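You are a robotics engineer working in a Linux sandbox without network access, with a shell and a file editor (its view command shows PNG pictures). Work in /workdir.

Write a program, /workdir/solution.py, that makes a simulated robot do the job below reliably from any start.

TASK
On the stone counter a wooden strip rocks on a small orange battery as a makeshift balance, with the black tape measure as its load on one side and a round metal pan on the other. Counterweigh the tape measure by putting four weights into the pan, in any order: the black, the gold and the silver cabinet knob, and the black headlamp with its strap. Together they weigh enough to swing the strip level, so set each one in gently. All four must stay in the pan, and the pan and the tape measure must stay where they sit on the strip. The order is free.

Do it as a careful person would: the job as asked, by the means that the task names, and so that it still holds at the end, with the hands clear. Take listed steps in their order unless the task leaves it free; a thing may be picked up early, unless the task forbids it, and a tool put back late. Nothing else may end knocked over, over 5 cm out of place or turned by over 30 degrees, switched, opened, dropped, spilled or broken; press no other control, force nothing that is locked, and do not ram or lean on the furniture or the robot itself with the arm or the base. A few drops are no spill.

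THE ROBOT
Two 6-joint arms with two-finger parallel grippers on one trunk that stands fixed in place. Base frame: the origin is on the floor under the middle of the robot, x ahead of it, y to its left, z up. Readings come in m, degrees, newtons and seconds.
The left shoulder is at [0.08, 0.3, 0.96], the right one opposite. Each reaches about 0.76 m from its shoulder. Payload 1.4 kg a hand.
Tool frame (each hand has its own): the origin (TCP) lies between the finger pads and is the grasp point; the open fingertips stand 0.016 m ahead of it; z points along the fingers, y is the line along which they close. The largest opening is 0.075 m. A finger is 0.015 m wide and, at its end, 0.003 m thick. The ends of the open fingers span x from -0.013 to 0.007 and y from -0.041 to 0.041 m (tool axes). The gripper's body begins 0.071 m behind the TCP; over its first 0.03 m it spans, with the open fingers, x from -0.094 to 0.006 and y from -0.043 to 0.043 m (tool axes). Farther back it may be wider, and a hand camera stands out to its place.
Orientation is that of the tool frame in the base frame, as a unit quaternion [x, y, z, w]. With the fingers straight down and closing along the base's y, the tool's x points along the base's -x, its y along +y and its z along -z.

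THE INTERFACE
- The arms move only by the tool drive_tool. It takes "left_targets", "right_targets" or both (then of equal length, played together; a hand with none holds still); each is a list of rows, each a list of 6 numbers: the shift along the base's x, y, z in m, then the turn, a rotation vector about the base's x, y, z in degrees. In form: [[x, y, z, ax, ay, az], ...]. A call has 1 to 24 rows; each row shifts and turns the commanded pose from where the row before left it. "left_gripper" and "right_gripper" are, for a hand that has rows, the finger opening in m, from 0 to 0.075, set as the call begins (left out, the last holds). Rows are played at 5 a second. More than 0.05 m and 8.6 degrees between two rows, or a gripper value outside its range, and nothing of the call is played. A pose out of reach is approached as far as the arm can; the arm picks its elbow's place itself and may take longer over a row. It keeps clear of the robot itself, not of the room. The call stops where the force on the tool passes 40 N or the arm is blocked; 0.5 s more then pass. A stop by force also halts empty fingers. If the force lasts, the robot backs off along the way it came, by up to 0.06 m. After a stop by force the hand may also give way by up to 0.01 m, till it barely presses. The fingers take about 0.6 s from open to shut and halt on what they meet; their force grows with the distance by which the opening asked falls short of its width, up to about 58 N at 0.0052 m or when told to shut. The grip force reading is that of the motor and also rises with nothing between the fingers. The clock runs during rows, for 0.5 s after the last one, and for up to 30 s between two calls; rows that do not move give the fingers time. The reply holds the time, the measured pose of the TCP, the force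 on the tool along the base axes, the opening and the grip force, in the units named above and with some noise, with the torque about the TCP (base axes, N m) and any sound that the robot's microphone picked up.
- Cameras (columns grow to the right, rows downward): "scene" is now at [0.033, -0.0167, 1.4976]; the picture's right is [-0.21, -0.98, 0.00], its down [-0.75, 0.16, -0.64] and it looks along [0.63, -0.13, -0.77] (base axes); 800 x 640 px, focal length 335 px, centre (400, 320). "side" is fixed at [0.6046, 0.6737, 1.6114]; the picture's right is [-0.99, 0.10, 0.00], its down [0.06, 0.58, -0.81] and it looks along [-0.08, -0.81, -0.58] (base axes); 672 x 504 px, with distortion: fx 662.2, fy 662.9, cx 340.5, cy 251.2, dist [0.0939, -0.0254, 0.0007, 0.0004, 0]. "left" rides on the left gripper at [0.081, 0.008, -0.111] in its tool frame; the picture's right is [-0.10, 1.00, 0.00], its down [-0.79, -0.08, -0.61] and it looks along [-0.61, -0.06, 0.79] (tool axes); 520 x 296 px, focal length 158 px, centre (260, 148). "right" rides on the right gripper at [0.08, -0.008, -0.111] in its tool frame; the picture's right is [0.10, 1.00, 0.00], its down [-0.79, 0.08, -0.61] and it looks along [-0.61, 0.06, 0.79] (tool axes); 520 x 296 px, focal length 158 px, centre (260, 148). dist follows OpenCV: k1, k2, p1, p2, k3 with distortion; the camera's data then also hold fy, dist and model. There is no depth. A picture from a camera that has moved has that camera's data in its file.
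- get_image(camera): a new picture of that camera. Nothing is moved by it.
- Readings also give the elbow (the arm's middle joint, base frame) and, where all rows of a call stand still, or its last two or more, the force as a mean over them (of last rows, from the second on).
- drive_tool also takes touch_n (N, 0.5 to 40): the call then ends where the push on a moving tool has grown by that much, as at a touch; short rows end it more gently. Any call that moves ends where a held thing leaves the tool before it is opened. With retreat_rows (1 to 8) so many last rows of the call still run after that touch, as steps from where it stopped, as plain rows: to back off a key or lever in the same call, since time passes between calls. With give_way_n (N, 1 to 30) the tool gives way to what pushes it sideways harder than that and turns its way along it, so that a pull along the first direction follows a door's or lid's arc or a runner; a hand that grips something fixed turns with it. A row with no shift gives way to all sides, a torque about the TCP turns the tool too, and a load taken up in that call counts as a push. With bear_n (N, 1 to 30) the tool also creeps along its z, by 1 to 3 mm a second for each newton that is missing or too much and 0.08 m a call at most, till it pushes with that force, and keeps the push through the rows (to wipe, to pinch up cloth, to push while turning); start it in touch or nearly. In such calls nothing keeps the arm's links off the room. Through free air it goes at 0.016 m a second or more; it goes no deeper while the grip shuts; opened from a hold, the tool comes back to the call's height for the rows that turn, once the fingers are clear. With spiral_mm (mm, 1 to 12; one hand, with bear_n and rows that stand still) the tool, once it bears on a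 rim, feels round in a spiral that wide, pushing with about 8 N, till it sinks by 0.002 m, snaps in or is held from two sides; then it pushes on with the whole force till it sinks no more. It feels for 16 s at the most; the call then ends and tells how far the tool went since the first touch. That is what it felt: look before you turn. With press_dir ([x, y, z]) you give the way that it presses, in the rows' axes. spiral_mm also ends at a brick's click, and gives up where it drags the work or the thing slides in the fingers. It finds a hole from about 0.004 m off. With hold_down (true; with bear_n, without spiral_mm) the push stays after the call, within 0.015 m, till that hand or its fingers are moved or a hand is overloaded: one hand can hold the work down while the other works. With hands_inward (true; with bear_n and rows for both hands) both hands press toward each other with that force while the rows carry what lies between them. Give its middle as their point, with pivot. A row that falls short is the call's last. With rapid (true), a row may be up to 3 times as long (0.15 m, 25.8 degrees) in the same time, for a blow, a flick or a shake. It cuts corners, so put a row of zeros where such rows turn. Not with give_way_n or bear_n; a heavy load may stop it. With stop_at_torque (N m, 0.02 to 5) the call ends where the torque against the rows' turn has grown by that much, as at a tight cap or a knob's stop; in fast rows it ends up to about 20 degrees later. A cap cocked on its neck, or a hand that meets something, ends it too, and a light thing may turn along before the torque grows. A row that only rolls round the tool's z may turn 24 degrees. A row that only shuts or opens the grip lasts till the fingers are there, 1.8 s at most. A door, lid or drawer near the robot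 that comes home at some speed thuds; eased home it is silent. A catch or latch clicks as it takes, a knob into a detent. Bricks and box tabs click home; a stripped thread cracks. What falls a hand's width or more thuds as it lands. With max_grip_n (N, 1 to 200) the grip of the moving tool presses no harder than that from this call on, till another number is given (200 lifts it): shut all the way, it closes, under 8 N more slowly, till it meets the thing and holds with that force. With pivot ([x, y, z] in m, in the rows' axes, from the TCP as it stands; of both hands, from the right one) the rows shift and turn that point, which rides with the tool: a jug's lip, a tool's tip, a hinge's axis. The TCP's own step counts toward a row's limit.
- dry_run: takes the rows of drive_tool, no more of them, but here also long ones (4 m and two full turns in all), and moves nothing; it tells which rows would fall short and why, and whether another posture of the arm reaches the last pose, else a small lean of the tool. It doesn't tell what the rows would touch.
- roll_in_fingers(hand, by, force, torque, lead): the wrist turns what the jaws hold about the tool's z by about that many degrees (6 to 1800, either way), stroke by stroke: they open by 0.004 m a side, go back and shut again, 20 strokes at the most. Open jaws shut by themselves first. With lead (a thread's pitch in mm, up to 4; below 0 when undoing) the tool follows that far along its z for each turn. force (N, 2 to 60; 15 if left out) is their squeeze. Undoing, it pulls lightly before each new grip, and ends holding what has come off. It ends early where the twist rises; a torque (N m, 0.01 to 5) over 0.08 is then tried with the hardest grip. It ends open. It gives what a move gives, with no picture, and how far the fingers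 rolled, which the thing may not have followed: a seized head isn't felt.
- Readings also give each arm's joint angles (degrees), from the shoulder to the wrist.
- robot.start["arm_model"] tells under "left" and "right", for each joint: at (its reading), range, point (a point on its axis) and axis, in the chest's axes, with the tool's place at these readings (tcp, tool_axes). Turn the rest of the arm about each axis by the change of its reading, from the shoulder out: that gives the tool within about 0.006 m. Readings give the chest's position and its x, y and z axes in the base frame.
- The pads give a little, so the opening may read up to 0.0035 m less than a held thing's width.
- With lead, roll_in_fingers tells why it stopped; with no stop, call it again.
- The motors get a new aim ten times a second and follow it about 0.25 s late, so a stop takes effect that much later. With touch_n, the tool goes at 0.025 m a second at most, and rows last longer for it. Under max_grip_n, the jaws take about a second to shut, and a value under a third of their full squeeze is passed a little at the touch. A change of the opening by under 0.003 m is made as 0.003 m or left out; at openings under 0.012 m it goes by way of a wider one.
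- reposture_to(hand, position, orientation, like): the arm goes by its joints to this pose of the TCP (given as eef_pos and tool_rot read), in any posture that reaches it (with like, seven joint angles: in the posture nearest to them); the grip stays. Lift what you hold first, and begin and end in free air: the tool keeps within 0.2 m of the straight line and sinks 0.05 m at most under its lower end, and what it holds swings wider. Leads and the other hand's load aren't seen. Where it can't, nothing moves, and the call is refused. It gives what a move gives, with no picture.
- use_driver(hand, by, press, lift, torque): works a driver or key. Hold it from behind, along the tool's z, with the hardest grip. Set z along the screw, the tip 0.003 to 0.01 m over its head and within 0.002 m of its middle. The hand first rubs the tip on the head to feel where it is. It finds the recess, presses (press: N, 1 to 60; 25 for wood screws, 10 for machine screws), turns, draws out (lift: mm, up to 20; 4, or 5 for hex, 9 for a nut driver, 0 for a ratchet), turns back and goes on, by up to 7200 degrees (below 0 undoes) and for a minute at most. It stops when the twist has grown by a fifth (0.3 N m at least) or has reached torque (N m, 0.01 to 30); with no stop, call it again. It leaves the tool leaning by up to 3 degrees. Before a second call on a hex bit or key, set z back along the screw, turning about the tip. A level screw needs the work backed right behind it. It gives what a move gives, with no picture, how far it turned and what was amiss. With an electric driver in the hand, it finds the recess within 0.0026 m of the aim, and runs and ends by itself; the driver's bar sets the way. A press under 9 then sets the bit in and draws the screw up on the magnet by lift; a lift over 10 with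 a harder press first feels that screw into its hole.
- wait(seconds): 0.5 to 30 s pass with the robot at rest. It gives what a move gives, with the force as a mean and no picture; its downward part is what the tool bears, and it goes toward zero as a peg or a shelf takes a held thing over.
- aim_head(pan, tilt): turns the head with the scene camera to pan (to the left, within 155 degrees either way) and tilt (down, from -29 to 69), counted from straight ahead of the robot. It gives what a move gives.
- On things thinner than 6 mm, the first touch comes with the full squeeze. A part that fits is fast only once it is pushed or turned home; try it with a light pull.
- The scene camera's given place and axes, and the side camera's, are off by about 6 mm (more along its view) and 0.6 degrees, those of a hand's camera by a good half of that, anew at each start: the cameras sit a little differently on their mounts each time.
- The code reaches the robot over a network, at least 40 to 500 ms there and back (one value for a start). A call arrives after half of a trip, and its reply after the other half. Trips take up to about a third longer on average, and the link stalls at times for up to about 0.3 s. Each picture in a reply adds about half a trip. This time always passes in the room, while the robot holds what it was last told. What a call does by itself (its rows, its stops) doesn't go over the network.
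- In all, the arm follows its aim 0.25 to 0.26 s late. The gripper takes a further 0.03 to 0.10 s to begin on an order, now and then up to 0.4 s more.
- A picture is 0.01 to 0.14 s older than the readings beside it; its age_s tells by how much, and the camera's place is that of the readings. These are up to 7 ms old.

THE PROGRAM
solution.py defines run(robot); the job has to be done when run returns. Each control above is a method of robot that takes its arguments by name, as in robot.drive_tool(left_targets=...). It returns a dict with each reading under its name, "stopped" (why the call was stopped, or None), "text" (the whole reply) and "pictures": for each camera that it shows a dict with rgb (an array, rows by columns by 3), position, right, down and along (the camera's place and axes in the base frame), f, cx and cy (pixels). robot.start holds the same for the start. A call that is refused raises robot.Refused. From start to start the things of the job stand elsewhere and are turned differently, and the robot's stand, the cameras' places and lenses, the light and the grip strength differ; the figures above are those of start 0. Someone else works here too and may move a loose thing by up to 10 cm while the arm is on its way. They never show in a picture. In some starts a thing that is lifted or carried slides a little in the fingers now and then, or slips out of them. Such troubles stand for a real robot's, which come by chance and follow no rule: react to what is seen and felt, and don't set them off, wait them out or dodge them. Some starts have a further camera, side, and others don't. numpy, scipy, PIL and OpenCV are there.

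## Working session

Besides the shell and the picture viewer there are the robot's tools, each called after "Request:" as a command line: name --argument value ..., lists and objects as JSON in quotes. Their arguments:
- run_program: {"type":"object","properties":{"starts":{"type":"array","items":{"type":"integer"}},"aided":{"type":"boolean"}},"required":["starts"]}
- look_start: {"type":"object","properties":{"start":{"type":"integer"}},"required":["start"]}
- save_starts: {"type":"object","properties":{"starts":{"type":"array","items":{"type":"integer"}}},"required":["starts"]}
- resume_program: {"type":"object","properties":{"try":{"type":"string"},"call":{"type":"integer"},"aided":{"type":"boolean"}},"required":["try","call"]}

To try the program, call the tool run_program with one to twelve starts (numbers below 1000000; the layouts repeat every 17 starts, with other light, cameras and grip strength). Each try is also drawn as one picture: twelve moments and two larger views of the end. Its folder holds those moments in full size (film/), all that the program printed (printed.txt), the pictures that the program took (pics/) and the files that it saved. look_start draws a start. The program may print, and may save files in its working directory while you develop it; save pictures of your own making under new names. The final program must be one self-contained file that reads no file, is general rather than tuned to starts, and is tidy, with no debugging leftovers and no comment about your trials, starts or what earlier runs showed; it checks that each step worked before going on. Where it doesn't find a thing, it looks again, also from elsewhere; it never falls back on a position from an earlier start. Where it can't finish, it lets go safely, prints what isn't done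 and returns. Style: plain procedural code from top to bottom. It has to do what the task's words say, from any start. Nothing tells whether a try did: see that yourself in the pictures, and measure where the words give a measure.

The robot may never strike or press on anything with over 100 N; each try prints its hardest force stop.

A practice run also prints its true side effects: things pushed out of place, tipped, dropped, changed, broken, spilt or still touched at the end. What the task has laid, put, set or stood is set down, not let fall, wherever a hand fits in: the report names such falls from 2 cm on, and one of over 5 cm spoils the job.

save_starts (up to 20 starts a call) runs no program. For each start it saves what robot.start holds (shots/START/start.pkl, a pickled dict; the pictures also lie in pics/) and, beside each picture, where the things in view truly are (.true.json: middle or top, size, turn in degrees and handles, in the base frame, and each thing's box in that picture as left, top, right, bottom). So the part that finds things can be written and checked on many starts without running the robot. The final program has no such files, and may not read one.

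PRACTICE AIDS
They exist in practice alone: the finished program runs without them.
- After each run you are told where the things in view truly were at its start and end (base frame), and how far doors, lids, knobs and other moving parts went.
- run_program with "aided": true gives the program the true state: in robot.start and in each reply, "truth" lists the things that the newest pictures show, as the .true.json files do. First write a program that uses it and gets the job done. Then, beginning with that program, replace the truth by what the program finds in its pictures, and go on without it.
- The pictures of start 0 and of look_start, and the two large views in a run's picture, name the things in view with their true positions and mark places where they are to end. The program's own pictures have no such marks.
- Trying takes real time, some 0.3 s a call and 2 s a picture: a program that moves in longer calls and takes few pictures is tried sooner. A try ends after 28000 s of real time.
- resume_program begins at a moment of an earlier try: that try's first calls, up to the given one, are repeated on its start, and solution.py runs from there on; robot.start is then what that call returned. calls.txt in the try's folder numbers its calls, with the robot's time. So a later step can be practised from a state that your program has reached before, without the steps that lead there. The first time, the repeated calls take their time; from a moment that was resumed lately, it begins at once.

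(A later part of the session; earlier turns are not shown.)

View /workdir/v/a.png

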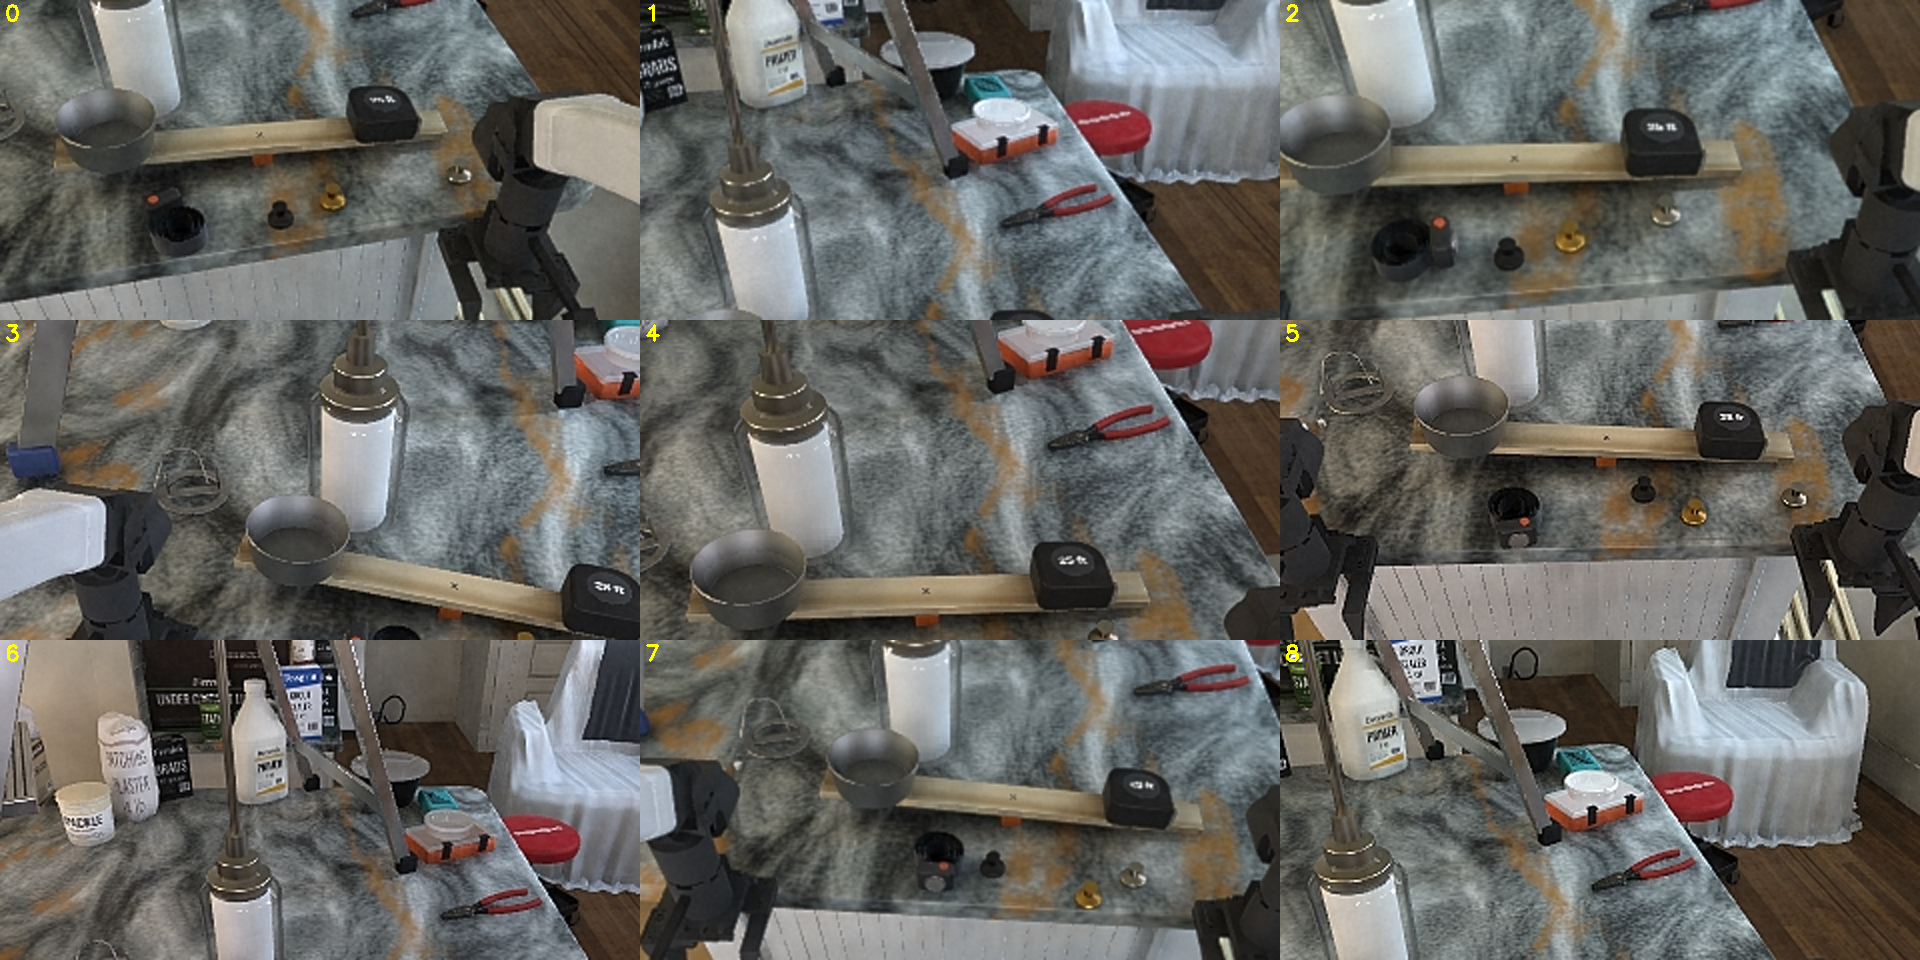

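View /workdir/v/b.png

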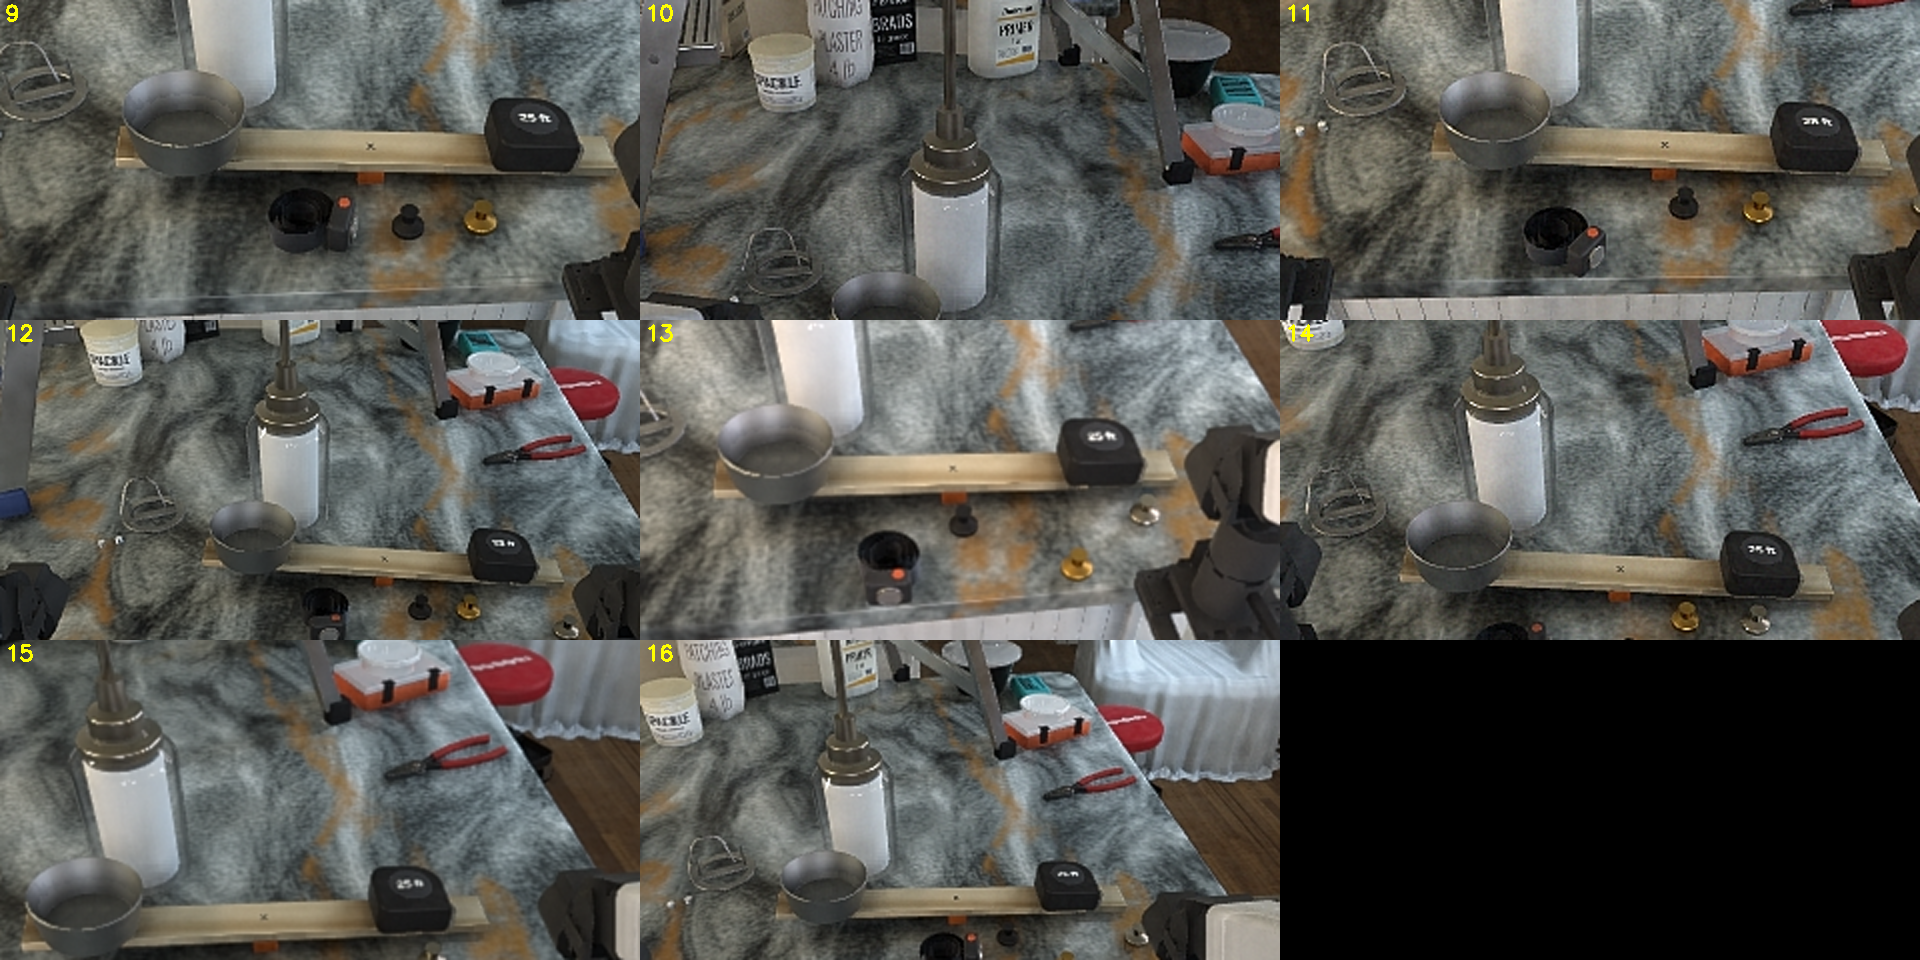

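```bash
cd /workdir; python3 -c "
import pickle,json,cv2,numpy as np
ims=[]
for s in range(17):
    d=pickle.load(open(f'shots/{s}/start.pkl','rb'))
    p=d['pictures']['side']
    print(s,p['position'],p['along'],p['f'],p['rgb'].shape)
    im=p['rgb'][:,:,::-1]
    T=json.load(open(f'shots/{s}/pics/000_side.true.json'))['things']
    row=[]
    for n in ['headlamp','drain pan']:
        t=[t for t in T if t['name']==n and 'box' in t]
        if t:
            b=t[0]['box']; cx,cy=(b[0]+b[2])/2,(b[1]+b[3])/2
            r=50 if n=='headlamp' else 70
            c=cv2.getRectSubPix(np.ascontiguousarray(im),(2*r,2*r),(cx,cy))
            c=cv2.resize(c,(320,320),interpolation=cv2.INTER_CUBIC)
            c=(255*(c/255.)**0.65).astype(np.uint8)
        else: c=np.zeros((320,320,3),np.uint8)
        cv2.putText(c,str(s),(5,20),0,0.7,(0,255,255),2)
        row.append(c)
    ims.append(np.hstack(row))
ims.append(ims[0]*0)
cv2.imwrite('v/a.png',np.vstack([np.hstack(ims[i:i+3]) for i in range(0,9,3)]))
cv2.imwrite('v/b.png',np.vstack([np.hstack(ims[i:i+3]) for i in range(9,18,3)]))
"
```

```text
0 [0.6046 0.6737 1.6114] [-0.0845 -0.8106 -0.5795] 662.2 (504, 672, 3)
1 [0.4575 0.6621 1.5993] [ 0.0609 -0.7969 -0.601 ] 662.2 (504, 672, 3)
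2 [ 0.0534 -0.7013  1.9423] [ 0.3723  0.577  -0.727 ] 629.3 (504, 672, 3)
3 [ 0.9292 -0.2594  1.7444] [-0.5238  0.3108 -0.7931] 561.8 (504, 672, 3)
4 [0.7023 0.6962 1.5211] [-0.2967 -0.801  -0.52  ] 662.2 (504, 672, 3)
5 [ 1.1548 -0.2497  1.5509] [-0.7647  0.2788 -0.5809] 622.3 (504, 672, 3)
6 [0.164  0.5267 1.6536] [ 0.3723 -0.5803 -0.7243] 491.8 (504, 672, 3)
7 [0.2041 0.5767 1.6262] [ 0.3216 -0.6229 -0.7132] 516.9 (504, 672, 3)
8 [0.119  0.5388 1.6052] [ 0.4211 -0.6056 -0.6752] 494.0 (504, 672, 3)
9 [ 0.6161 -0.7132  1.6327] [-0.1273  0.7254 -0.6764] 489.4 (504, 672, 3)
10 [ 0.8655 -0.6262  1.4947] [-0.4429  0.7375 -0.5099] 569.5 (504, 672, 3)
11 [0.3868 0.514  1.7523] [ 0.1549 -0.6761 -0.7204] 662.2 (504, 672, 3)
12 [ 0.3533 -0.4774  1.7979] [ 0.2692  0.5189 -0.8113] 549.0 (504, 672, 3)
13 [ 0.5259 -0.6312  1.6404] [-0.0697  0.7091 -0.7017] 504.6 (504, 672, 3)
14 [0.8035 0.4757 1.7111] [-0.3921 -0.5464 -0.7401] 662.2 (504, 672, 3)
15 [0.191  0.3971 1.7627] [ 0.4082 -0.5139 -0.7545] 662.2 (504, 672, 3)
16 [0.2045 0.6388 2.0592] [ 0.2605 -0.5131 -0.8179] 642.5 (504, 672, 3)
```

View /workdir/v/a.png

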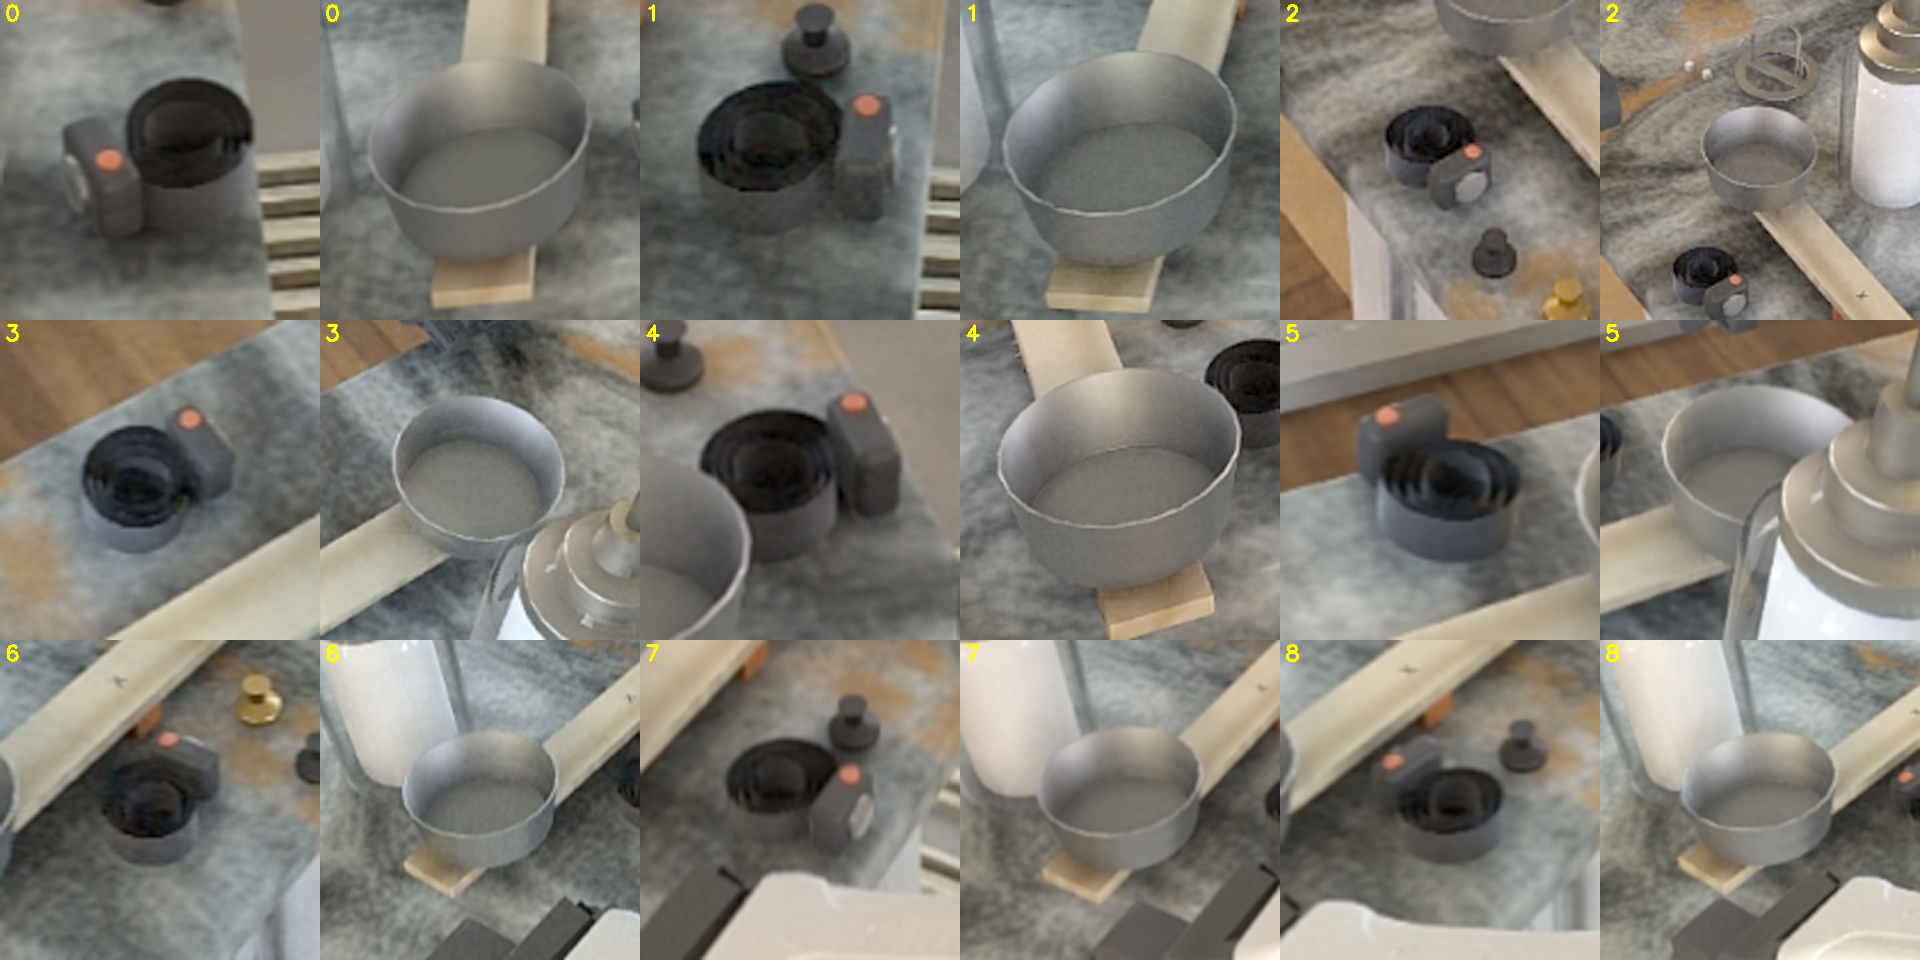

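```bash
mkdir -p /workdir/dev; cd /workdir/dev; cat > kin.py <<'EOF'
import numpy as np, pickle
from scipy.spatial.transform import Rotation as Rot
def load(s): return pickle.load(open(f'/workdir/shots/{s}/start.pkl','rb'))
def fk(m,q,chest=np.array([0,0,0.96]),links=False):
    R=np.eye(3);t=np.zeros(3);pts=[];ax=[]
    for i in range(7):
        a=np.array(m['axis'][i]);p=np.array(m['point'][i])
        pts.append(R@p+t+chest);ax.append(R@a)
        if np.linalg.norm(a)<.5: continue
        Ri=Rot.from_rotvec(a/np.linalg.norm(a)*np.radians(q[i]-m['at'][i])).as_matrix()
        t=t+R@(p-Ri@p);R=R@Ri
    P=R@np.array(m['tcp'])+t+chest; T=R@np.array(m['tool_axes']).T
    return (P,T,np.array(pts),np.array(ax)) if links else (P,T)
def tool(heading,tilt,bank=0):
    # heading: azimuth of tool -x when straight down; tilt: fingers lean toward heading
    return (Rot.from_euler('z',heading,degrees=True)*Rot.from_euler('x',bank,degrees=True)*Rot.from_euler('y',180-tilt,degrees=True)).as_matrix()
def ik(side,P,T):
    """analytic; returns dict yaw, shoulder, elbow reading, wrist pitch, wrist yaw, roll, stretch"""
    b=np.array([0.06,0.3 if side=='left' else -0.3,0.96])
    z=T[:,2];x=T[:,0]
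    W=P-0.044*x-0.1662*z   # J5 point
    d=W-b;yaw=np.arctan2(d[1],d[0]);er=np.array([np.cos(yaw),np.sin(yaw),0]);et=np.array([-np.sin(yaw),np.cos(yaw),0])
    zr,zt,zz=z@er,z@et,z[2]
    j5=np.arcsin(zt);pit=np.arctan2(-zz,zr) # down angle of wrist link
    u=np.cos(pit)*er-np.sin(pit)*np.array([0,0,1.])
    V=W-0.074*u-b-0.02*er;r=V@er;h=V[2];D=np.hypot(r,h)
    a,c=0.2640,0.2522
    x0=np.cross(et,u);y0=np.cross(z,x0)
    roll=np.arctan2(x@y0,x@x0)
    cb=np.clip((D*D-a*a-c*c)/(2*a*c),-1,1);bend=np.arccos(cb)
    up=np.arctan2(h,r)+np.arctan2(c*np.sin(bend),a+c*np.cos(bend))
    sh=90-np.degrees(up);el=np.degrees(bend)+13.8
    return dict(yaw=np.degrees(yaw),sh=sh,el=el,wp=np.degrees(pit)+90-sh-el,wy=np.degrees(j5),roll=np.degrees(roll),D=D)
if __name__=='__main__':
    d=load(0);m=d['arm_model']['left']
    q=[20,50,0,50,10,70,40]
    P,T=fk(m,q);print(P,ik('left',P,T))
    for r in [0.5,0.55,0.58,0.62,0.65,0.68,0.71,0.75]:
      for z in [0.98]:
        out=[]
        for h in [0,20,40,60,80,100,110,120,130,140]:
            best=None
            for t in sorted(range(-80,81),key=abs):
                k=ik('left',np.array([0.06+r,0.3,z]),tool(h,t))
                if k['D']<0.513 and abs(k['roll'])<116 and abs(k['wp'])<86 and abs(k['wy'])<86: best=t;break
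            out.append(f'{h}:{best}')
        print(r,z,' '.join(out))
EOF
python3 kin.py
```

```text
[ 0.66083366 -0.00754083  1.0392138 ] {'yaw': np.float64(-20.007348170480878), 'sh': np.float64(50.06942253273401), 'el': np.float64(49.90878022852573), 'wp': np.float64(10.00757407603325), 'wy': np.float64(-19.996820279781815), 'roll': np.float64(-39.997578942141246), 'D': np.float64(0.49079735247880313)}
0.5 0.98 0:20 20:21 40:23 60:30 80:None 100:None 110:-26 120:-15 130:None 140:None
0.55 0.98 0:31 20:32 40:36 60:51 80:None 100:None 110:-58 120:-31 130:None 140:None
0.58 0.98 0:37 20:38 40:44 60:62 80:None 100:None 110:-80 120:-46 130:None 140:None
0.62 0.98 0:45 20:47 40:55 60:75 80:None 100:None 110:None 120:None 130:None 140:None
0.65 0.98 0:52 20:54 40:63 60:None 80:None 100:None 110:None 120:None 130:None 140:None
0.68 0.98 0:59 20:62 40:72 60:None 80:None 100:None 110:None 120:None 130:None 140:None
0.71 0.98 0:67 20:70 40:None 60:None 80:None 100:None 110:None 120:None 130:None 140:None
0.75 0.98 0:80 20:None 40:None 60:None 80:None 100:None 110:None 120:None 130:None 140:None
```

```bash
cd /workdir; cat > dev/common.py <<'EOF'
import numpy as np, pickle, time
from scipy.spatial.transform import Rotation as Rot
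LOG=[]
def tool(heading,tilt,bank=0):
    return (Rot.from_euler('z',heading,degrees=True)*Rot.from_euler('x',bank,degrees=True)*Rot.from_euler('y',180-tilt,degrees=True)).as_matrix()
S={}
def keep(tag,r):
    S.update({k:v for k,v in r.items() if k!='pictures'})
    LOG.append((tag,dict(r)))
    return r
def pose(h): return np.array(S[h+'_eef_pos']),Rot.from_quat(S[h+'_tool_rot']).as_matrix()
def go(robot,h,P,R,step=0.03,turn=6,grip=None,**kw):
    p,r=pose(h);d=np.array(P)-p;w=Rot.from_matrix(R@r.T).as_rotvec(degrees=True)
    n=int(max(1,np.ceil(np.linalg.norm(d)/step),np.ceil(np.linalg.norm(w)/turn)))
    rows=[list(map(float,np.r_[d,w]/n))]*n
    if grip is not None: kw[h+'_gripper']=grip
    while rows:
        r=keep('go',robot.drive_tool(**{h+'_targets':rows[:24]},**kw));rows=rows[24:]
    p,rr=pose(h)
    print(h,'t',S['t'],'err mm',np.round((p-P)*1000,1),'deg',np.round(Rot.from_matrix(rr@R.T).as_rotvec(degrees=True),1),'F',S[h+'_ft_force'],'w',S[h+'_gripper_width'],'stop',r['stopped'],list(r.get('pictures') or []))
    return r
def snap(robot,c,tag=''):
    return keep('pic '+c+' '+tag,robot.get_image(camera=c))
def dump(): pickle.dump(LOG,open('log.pkl','wb'))
EOF
cat dev/common.py > solution.py; cat >> solution.py <<'EOF'
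def run(robot):
    keep('start',robot.start)
    try:
        h='left'
        r=go(robot,h,[0.39,0.3,1.06],tool(0,0));print(r['text'])
        go(robot,h,[0.39,0.3,1.06],tool(0,0))
        go(robot,h,[0.39,0.3,1.06],tool(0,0))
        go(robot,'right',[0.39,-0.3,1.06],tool(0,0))
        r=snap(robot,'left');print(r['text'],r.keys())
        for P,hd,t in [([0.53,0.07,1.06],-25,40),([0.56,0.05,1.0],-25,40),([0.575,0.045,0.975],-25,42),([0.62,0.12,1.08],-17,55),([0.68,0.11,1.06],-17,65),([0.70,0.1,1.04],-17,65),([0.55,-0.05,1.06],-35,55),([0.575,-0.075,0.98],-35,55),([0.5,0.2,1.1],0,40)]:
            go(robot,h,P,tool(hd,t));go(robot,h,P,tool(hd,t))
            snap(robot,'left');snap(robot,'side')
        snap(robot,'scene')
        go(robot,h,[0.5,0.2,1.1],tool(0,40),grip=0.03);robot.wait(seconds=1);snap(robot,'left');snap(robot,'side')
        go(robot,h,[0.5,0.2,1.1],tool(0,40),grip=0.0);robot.wait(seconds=1);snap(robot,'left');snap(robot,'side')
        h='right'
        for P,hd,t in [([0.55,-0.3,1.06],0,40),([0.59,-0.31,0.98],0,40),([0.55,-0.16,1.06],15,40),([0.585,-0.155,0.975],15,40),([0.55,-0.16,1.06],15,40)]:
            go(robot,h,P,tool(hd,t));go(robot,h,P,tool(hd,t))
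            snap(robot,'right');snap(robot,'side')
    finally: dump()
EOF
```

```text
(no output)
```

Request:
run_program --starts '[0]' --aided true

```text
start 0: the program ran to its end; ended at 49 s after 70 calls; force stops 0; side effects: none; picture: runs/002_start0/film.png
truly, at the start (base frame, m): cabinet knob middle [0.583, -0.084, 0.928], turned 121.0 degrees; drain pan middle [0.71, 0.1, 0.98], turned -90.0 degrees; cabinet knob middle [0.599, -0.151, 0.928], turned -164.0 degrees; cabinet knob middle [0.61, -0.317, 0.928], turned -93.0 degrees; headlamp middle [0.588, 0.037, 0.933], turned 112.0 degrees; tape measure middle [0.71, -0.24, 0.953], turned -90.0 degrees; nine volt battery middle [0.71, -0.08, 0.923], turned 0.0 degrees; cap nut middle [0.781, 0.314, 0.919], turned -90.0 degrees; marked trim strip middle [0.71, -0.081, 0.939], turned -90.0 degrees
truly, at the end (base frame, m): cabinet knob middle [0.583, -0.084, 0.928], turned 121.0 degrees; drain pan middle [0.71, 0.1, 0.98], turned -90.0 degrees; cabinet knob middle [0.599, -0.151, 0.928], turned -164.0 degrees; cabinet knob middle [0.61, -0.317, 0.928], turned -93.0 degrees; headlamp middle [0.588, 0.037, 0.933], turned 112.0 degrees; tape measure middle [0.71, -0.24, 0.953], turned -90.0 degrees; marked trim strip middle [0.71, -0.081, 0.939], turned -90.0 degrees; nine volt battery middle [0.71, -0.08, 0.923], turned 0.0 degrees; lamp bracket middle [0.851, 0.276, 0.935], turned -70.0 degrees; pendant lamp middle [0.85, 0.056, 1.662], turned -90.0 degrees
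.  -0.3  0. ] F [-6.8, 3.1, -0.6] w 0.075 stop None []
left t 12.8 err mm [-0.6 -2.1  1.1] deg [ 0.  -0.3 -0.1] F [5.6, -2.4, 3.1] w 0.075 stop None []
left t 14.6 err mm [  1.8  -1.3 -20.3] deg [0.6 2.1 0. ] F [-3.6, 1.2, -4.5] w 0.075 stop None []
left t 15.5 err mm [-0.5 -0.3  0.3] deg [-0.1 -0.   0.1] F [-6.4, 1.5, -5.9] w 0.075 stop None []
left t 17.0 err mm [-4.   0.5 12.4] deg [-0.2 -0.8  0. ] F [-5.3, 0.5, -0.3] w 0.075 stop None []
left t 17.8 err mm [0.4 0.2 3. ] deg [-0.2 -0.5  0. ] F [-11.0, 3.3, -3.3] w 0.075 stop None []
left t 19.0 err mm [ 1.8  1.2 -1.7] deg [-0.1 -0.2 -0.1] F [-10.4, 3.2, -2.7] w 0.075 stop None []
left t 20.0 err mm [ 0.7  0.5 -1. ] deg [-0.   0.  -0.1] F [-13.2, 5.0, -3.8] w 0.075 stop None []
left t 22.6 err mm [ 3.8 -1.9 -9.3] deg [ 0.7  0.5 -0. ] F [-2.0, 0.3, -2.6] w 0.075 stop None []
left t 23.4 err mm [-0.6  0.3  2. ] deg [-0.  -0.  -0.3] F [7.5, -4.7, 3.4] w 0.075 stop None []
left t 24.8 err mm [-2.5  1.7 13.5] deg [-0.8 -0.7 -0.1] F [1.1, 1.1, 2.4] w 0.075 stop None []
left t 25.6 err mm [-0.7  0.1 -2.9] deg [0.1 0.2 0.1] F [-3.5, 3.6, -2.2] w 0.075 stop None []
left t 28.6 err mm [  2.5  -0.1 -13.9] deg [ 0.5  0.8 -0.4] F [2.6, -0.9, -0.5] w 0.075 stop None []
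left t 29.4 err mm [-0.6 -0.2  1.5] deg [-0.   0.1  0.1] F [0.1, 0.7, -3.4] w 0.075 stop None []
left t 31.1 err mm [-0.6  0.2  3.6] deg [-0.2 -0.4  0.2] F [5.1, -1.4, 2.7] w 0.0304 stop None []
left t 33.9 err mm [-0.8 -0.4  3.3] deg [-0.2 -0.4  0.2] F [6.1, -3.0, 4.6] w 0.0 stop None []
right t 37.7 err mm [-3.4  0.7 -1.7] deg [-0.2  1.1 -0.1] F [5.9, -0.5, 3.8] w 0.075 stop None []
right t 38.6 err mm [ 0.5 -0.8 -1. ] deg [-0.1  0.1 -0.1] F [10.3, 0.8, 4.9] w 0.075 stop None []
right t 40.1 err mm [-0.2  3.8 10.5] deg [ 0.2 -1.2 -0.3] F [1.9, 1.4, 3.7] w 0.075 stop None []
right t 40.9 err mm [-0.1  0.2  0.6] deg [ 0.1 -0.2  0.1] F [-1.1, 0.1, 0.7] w 0.075 stop None []
right t 43.0 err mm [ 0.5 -1.   1.5] deg [ 0.2 -0.2  0.6] F [2.2, 0.4, 0.8] w 0.075 stop None []
right t 43.8 err mm [ 0.  -1.4 -3. ] deg [-0.4  0.4  0. ] F [-9.9, -4.3, -6.1] w 0.075 stop None []
right t 45.3 err mm [-2.5  1.8  2.2] deg [ 0.   0.2 -0.1] F [-5.0, -1.5, -0.5] w 0.075 stop None []
right t 46.1 err mm [ 0.8  0.4 -0.8] deg [ 0.1 -0.3 -0.2] F [0.3, 0.0, 2.2] w 0.075 stop None []
right t 47.7 err mm [  1.8  -2.  -14.7] deg [-0.5  1.7 -0.1] F [2.6, 0.5, -0.2] w 0.075 stop None []
right t 48.5 err mm [-0.7  0.   2.6] deg [-0.1 -0.2  0.1] F [9.3, 2.8, 5.2] w 0.075 stop None []
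```

```bash
cd /workdir; ls runs/002_start0 runs/002_start0/pics | head -60; head -60 runs/002_start0/printed.txt; python3 -c "
import pickle,cv2,numpy as np
L=pickle.load(open('runs/002_start0/log.pkl','rb'))
ims=[r['pictures']['left']['rgb'][:,:,::-1] for t,r in L if t.startswith('pic left')]
print(len(ims))
ims=[cv2.rotate(i,cv2.ROTATE_180) for i in ims]
cv2.imwrite('v/a.png',np.vstack([np.hstack(ims[i:i+3]) for i in range(0,12,3)]))
"
```

```text
runs/002_start0:
calls.txt
film
film.png
log.pkl
pics
printed.txt
solution.py

runs/002_start0/pics:
000_left.json
000_left.png
000_right.json
000_right.png
000_scene.json
000_scene.png
000_side.json
000_side.png
005_left.json
005_left.png
009_left.json
009_left.png
010_side.json
010_side.png
013_left.json
013_left.png
014_side.json
014_side.png
017_left.json
017_left.png
018_side.json
018_side.png
022_left.json
022_left.png
023_side.json
023_side.png
026_left.json
026_left.png
027_side.json
027_side.png
031_left.json
031_left.png
032_side.json
032_side.png
035_left.json
035_left.png
036_side.json
036_side.png
040_left.json
040_left.png
041_side.json
041_side.png
044_left.json
044_left.png
045_side.json
045_side.png
046_scene.json
046_scene.png
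049_left.json
049_left.png
left t 1.6 err mm [  1.5   1.1 -53.6] deg [-0.5  0.6 -0. ] F [-0.2, 0.1, -0.6] w 0.075 stop None []
t: 1.6
left_eef_pos: [0.3915, 0.3011, 1.0064]
left_tool_rot: [0.0, 1.0, -0.004, -0.005]
left_ft_force: [-0.2, 0.1, -0.6]
left_moment: [-0.04, -0.05, 0.0]
left_gripper_width: 0.075
left_grip_force: 0.1
left_joint angles: [-0.4, 24.6, 0.0, 68.6, 87.4, 89.6, -0.3]
left_elbow: [0.19, 0.301, 1.1999]
left hand out of reach, approached as far as the arm can: row 5 (row 5: joint 4 at its end (1 is at the shoulder); short by 0.019 m and 0.0 degrees)
right_eef_pos: [0.398, -0.3017, 0.8845]
right_tool_rot: [-0.001, 1.0, 0.0, 0.003]
right_ft_force: [0.1, 0.1, 0.1]
right_moment: [-0.02, 0.02, -0.05]
right_gripper_width: 0.075
right_grip_force: 0.0
right_joint angles: [-0.2, 26.8, 0.0, 93.2, 59.7, 90.0, -0.4]
right_elbow: [0.199, -0.301, 1.1959]
left joints allow a turn about the tool's z of: [120.0, -120.0]
chest position: [0.0001, 0.0, 0.9599]
chest axes: [[1.0, 0.0, 0.0], [0.0, 1.0, 0.0], [0.0, 0.0, 1.0]]
head pan, tilt: [-11.9, 50.0]
left t 2.4 err mm [  1.1   1.  -52. ] deg [-0.5  0.5 -0. ] F [0.3, 0.0, -2.3] w 0.075 stop None []
left t 3.2 err mm [  0.7   0.9 -50.6] deg [-0.5  0.3 -0. ] F [-3.8, 0.3, -3.1] w 0.075 stop None []
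right t 4.8 err mm [  4.9  -2.3 -51.4] deg [-0.  -0.6  0.1] F [-3.1, -0.1, -2.2] w 0.075 stop None []
taken dict_keys(['stopped', 'text', 'taken', 'truth', 'pictures'])
left t 7.8 err mm [-2.5  1.2  7.6] deg [-0.6 -0.9  0.4] F [2.5, 0.5, 1.7] w 0.075 stop None []
left t 8.6 err mm [ 0.5 -0.2 -0.1] deg [-0.1 -0.1  0.1] F [-5.4, 2.2, -3.7] w 0.075 stop None []
left t 10.1 err mm [0.5 1.3 3.6] deg [-0.2 -0.5 -0.1] F [-2.5, 0.6, 0.9] w 0.075 stop None []
left t 10.9 err mm [ 0.4 -0.5 -3.7] deg [ 0.2  0.2 -0.1] F [-4.7, 2.6, -1.3] w 0.075 stop None []
left t 11.9 err mm [-0.2 -0.2  4.5] deg [ 0.  -0.3  0. ] F [-6.8, 3.1, -0.6] w 0.075 stop None []
left t 12.8 err mm [-0.6 -2.1  1.1] deg [ 0.  -0.3 -0.1] F [5.6, -2.4, 3.1] w 0.075 stop None []
left t 14.6 err mm [  1.8  -1.3 -20.3] deg [0.6 2.1 0. ] F [-3.6, 1.2, -4.5] w 0.075 stop None []
left t 15.5 err mm [-0.5 -0.3  0.3] deg [-0.1 -0.   0.1] F [-6.4, 1.5, -5.9] w 0.075 stop None []
left t 17.0 err mm [-4.   0.5 12.4] deg [-0.2 -0.8  0. ] F [-5.3, 0.5, -0.3] w 0.075 stop None []
left t 17.8 err mm [0.4 0.2 3. ] deg [-0.2 -0.5  0. ] F [-11.0, 3.3, -3.3] w 0.075 stop None []
left t 19.0 err mm [ 1.8  1.2 -1.7] deg [-0.1 -0.2 -0.1] F [-10.4, 3.2, -2.7] w 0.075 stop None []
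left t 20.0 err mm [ 0.7  0.5 -1. ] deg [-0.   0.  -0.1] F [-13.2, 5.0, -3.8] w 0.075 stop None []
left t 22.6 err mm [ 3.8 -1.9 -9.3] deg [ 0.7  0.5 -0. ] F [-2.0, 0.3, -2.6] w 0.075 stop None []
left t 23.4 err mm [-0.6  0.3  2. ] deg [-0.  -0.  -0.3] F [7.5, -4.7, 3.4] w 0.075 stop None []
left t 24.8 err mm [-2.5  1.7 13.5] deg [-0.8 -0.7 -0.1] F [1.1, 1.1, 2.4] w 0.075 stop None []
left t 25.6 err mm [-0.7  0.1 -2.9] deg [0.1 0.2 0.1] F [-3.5, 3.6, -2.2] w 0.075 stop None []
left t 28.6 err mm [  2.5  -0.1 -13.9] deg [ 0.5  0.8 -0.4] F [2.6, -0.9, -0.5] w 0.075 stop None []
left t 29.4 err mm [-0.6 -0.2  1.5] deg [-0.   0.1  0.1] F [0.1, 0.7, -3.4] w 0.075 stop None []
left t 31.1 err mm [-0.6  0.2  3.6] deg [-0.2 -0.4  0.2] F [5.1, -1.4, 2.7] w 0.0304 stop None []
left t 33.9 err mm [-0.8 -0.4  3.3] deg [-0.2 -0.4  0.2] F [6.1, -3.0, 4.6] w 0.0 stop None []
right t 37.7 err mm [-3.4  0.7 -1.7] deg [-0.2  1.1 -0.1] F [5.9, -0.5, 3.8] w 0.075 stop None []
right t 38.6 err mm [ 0.5 -0.8 -1. ] deg [-0.1  0.1 -0.1] F [10.3, 0.8, 4.9] w 0.075 stop None []
right t 40.1 err mm [-0.2  3.8 10.5] deg [ 0.2 -1.2 -0.3] F [1.9, 1.4, 3.7] w 0.075 stop None []
right t 40.9 err mm [-0.1  0.2  0.6] deg [ 0.1 -0.2  0.1] F [-1.1, 0.1, 0.7] w 0.075 stop None []
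right t 43.0 err mm [ 0.5 -1.   1.5] deg [ 0.2 -0.2  0.6] F [2.2, 0.4, 0.8] w 0.075 stop None []
right t 43.8 err mm [ 0.  -1.4 -3. ] deg [-0.4  0.4  0. ] F [-9.9, -4.3, -6.1] w 0.075 stop None []
right t 45.3 err mm [-2.5  1.8  2.2] deg [ 0.   0.2 -0.1] F [-5.0, -1.5, -0.5] w 0.075 stop None []
right t 46.1 err mm [ 0.8  0.4 -0.8] deg [ 0.1 -0.3 -0.2] F [0.3, 0.0, 2.2] w 0.075 stop None []
right t 47.7 err mm [  1.8  -2.  -14.7] deg [-0.5  1.7 -0.1] F [2.6, 0.5, -0.2] w 0.075 stop None []
right t 48.5 err mm [-0.7  0.   2.6] deg [-0.1 -0.2  0.1] F [9.3, 2.8, 5.2] w 0.075 stop None []
12
```

View /workdir/v/a.png

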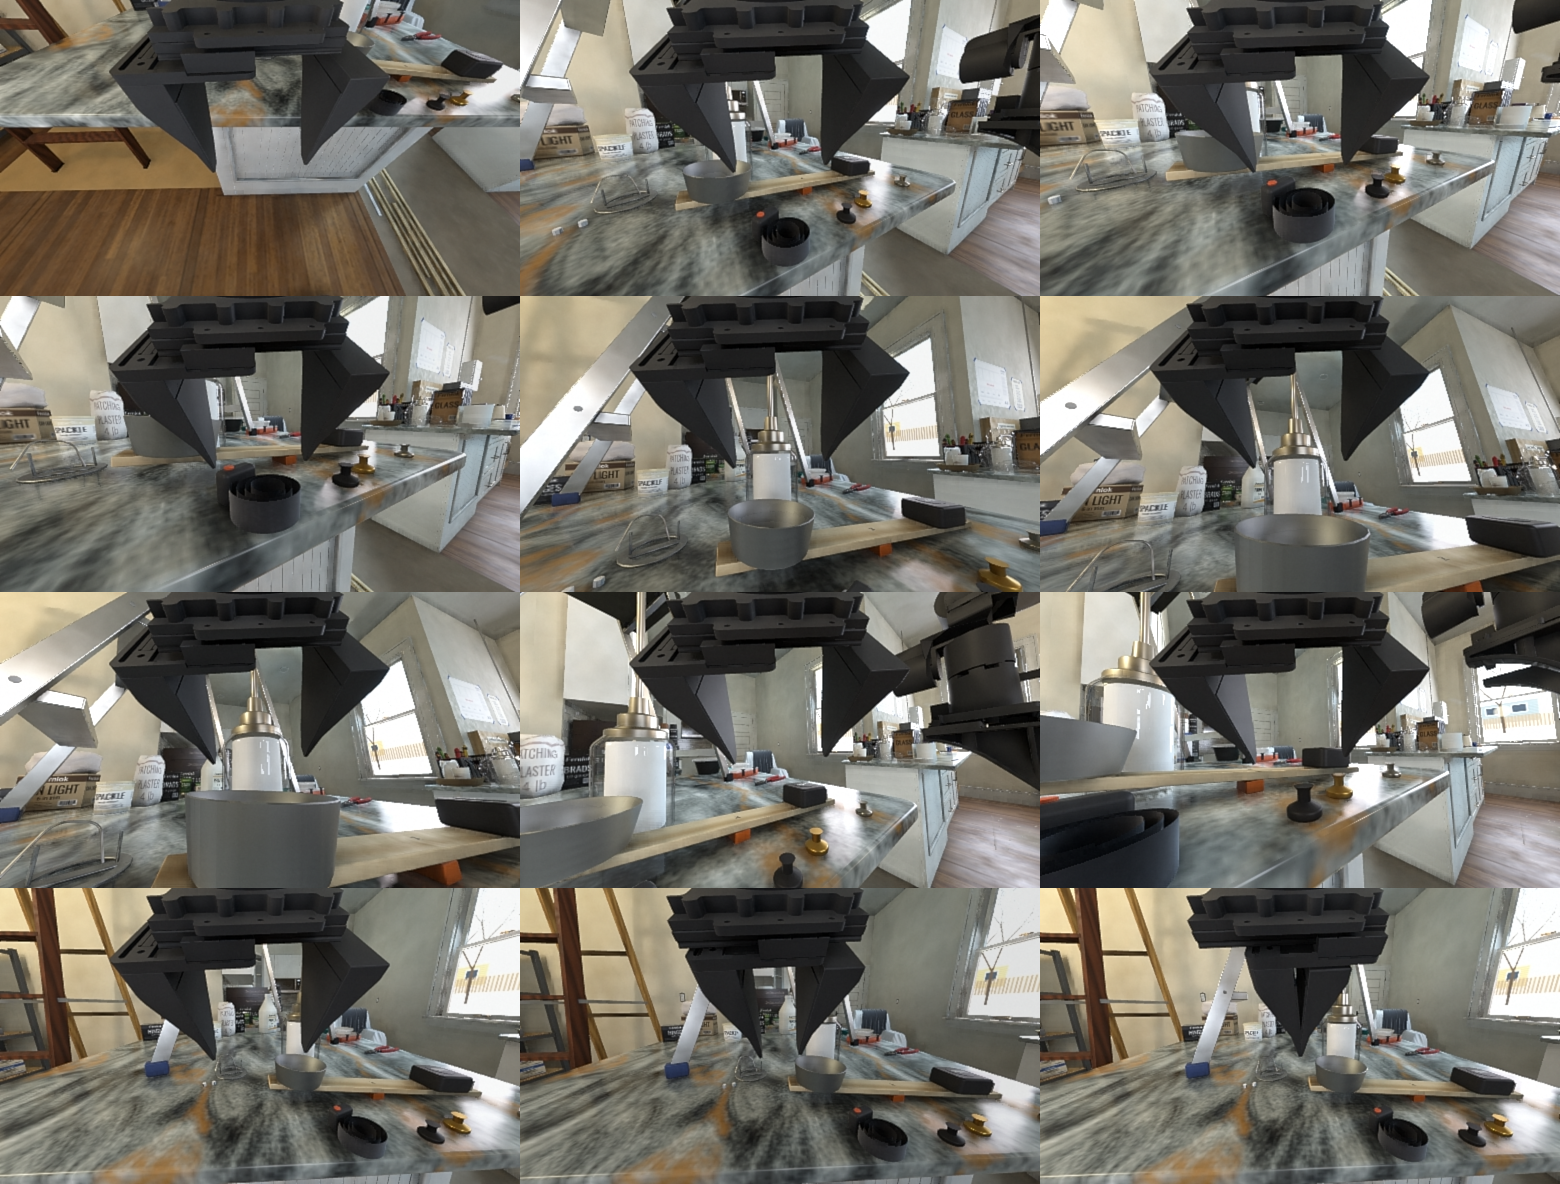

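```bash
cd /workdir; python3 -c "
import pickle,cv2,numpy as np
L=pickle.load(open('runs/002_start0/log.pkl','rb'))
ims=[r['pictures']['side']['rgb'][:,:,::-1] for t,r in L if t.startswith('pic side')]
print(len(ims))
sel=[ims[i] for i in (2,5,7,12,14,10)]
sel=[(255*(c/255.)**0.7).astype(np.uint8) for c in sel]
cv2.imwrite('v/a.png',np.vstack([np.hstack(sel[i:i+3]) for i in range(0,6,3)]))
for t,r in L:
    if t.startswith('pic left'):
        print(r['truth']); break
"; cat runs/002_start0/pics/017_left.json
```

```text
16
[{'name': 'cabinet knob', 'centre': [0.583, -0.084, 0.928], 'size': [0.032, 0.032, 0.026], 'yaw': 121.0, 'tilt': 0, 'foot_top_z': [0.915, 0.941]}, {'name': 'drain pan', 'centre': [0.71, 0.1, 0.98], 'size': [0.116, 0.11, 0.046], 'yaw': -90.0, 'tilt': 4, 'foot_top_z': [0.954, 1.007]}, {'name': 'cabinet knob', 'centre': [0.599, -0.151, 0.928], 'size': [0.032, 0.032, 0.026], 'yaw': -164.0, 'tilt': 0, 'foot_top_z': [0.915, 0.941]}, {'name': 'cabinet knob', 'centre': [0.61, -0.317, 0.928], 'size': [0.032, 0.032, 0.026], 'yaw': -93.0, 'tilt': 0, 'foot_top_z': [0.915, 0.941]}, {'name': 'headlamp', 'centre': [0.588, 0.037, 0.933], 'size': [0.066, 0.083, 0.036], 'yaw': 112.0, 'tilt': 0, 'foot_top_z': [0.915, 0.951]}, {'name': 'tape measure', 'centre': [0.71, -0.24, 0.953], 'size': [0.08, 0.076, 0.04], 'yaw': -90.0, 'tilt': 4, 'foot_top_z': [0.931, 0.976]}, {'name': 'marked trim strip', 'centre': [0.71, -0.081, 0.939], 'size': [0.5, 0.05, 0.012], 'yaw': -90.0, 'tilt': 4, 'foot_top_z': [0.915, 0.963]}, {'name': 'nine volt battery', 'centre': [0.71, -0.08, 0.923], 'size': [0.048, 0.026, 0.017], 'yaw': 0.0, 'tilt': 0, 'foot_top_z': [0.915, 0.932]}, {'name': 'cap nut', 'centre': [0.781, 0.314, 0.919], 'size': [0.01, 0.01, 0.009], 'yaw': -90.0, 'tilt': 0, 'foot_top_z':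 [0.915, 0.924]}]
{"position": [0.4561, 0.1082, 1.0044], "right": [0.4872, 0.8708, 0.0662], "down": [0.1204, -0.1421, 0.9825], "along": [0.8649, -0.4707, -0.1741], "f": 157.5, "cx": 260.0, "cy": 148.0, "age_s": 0.033}
```

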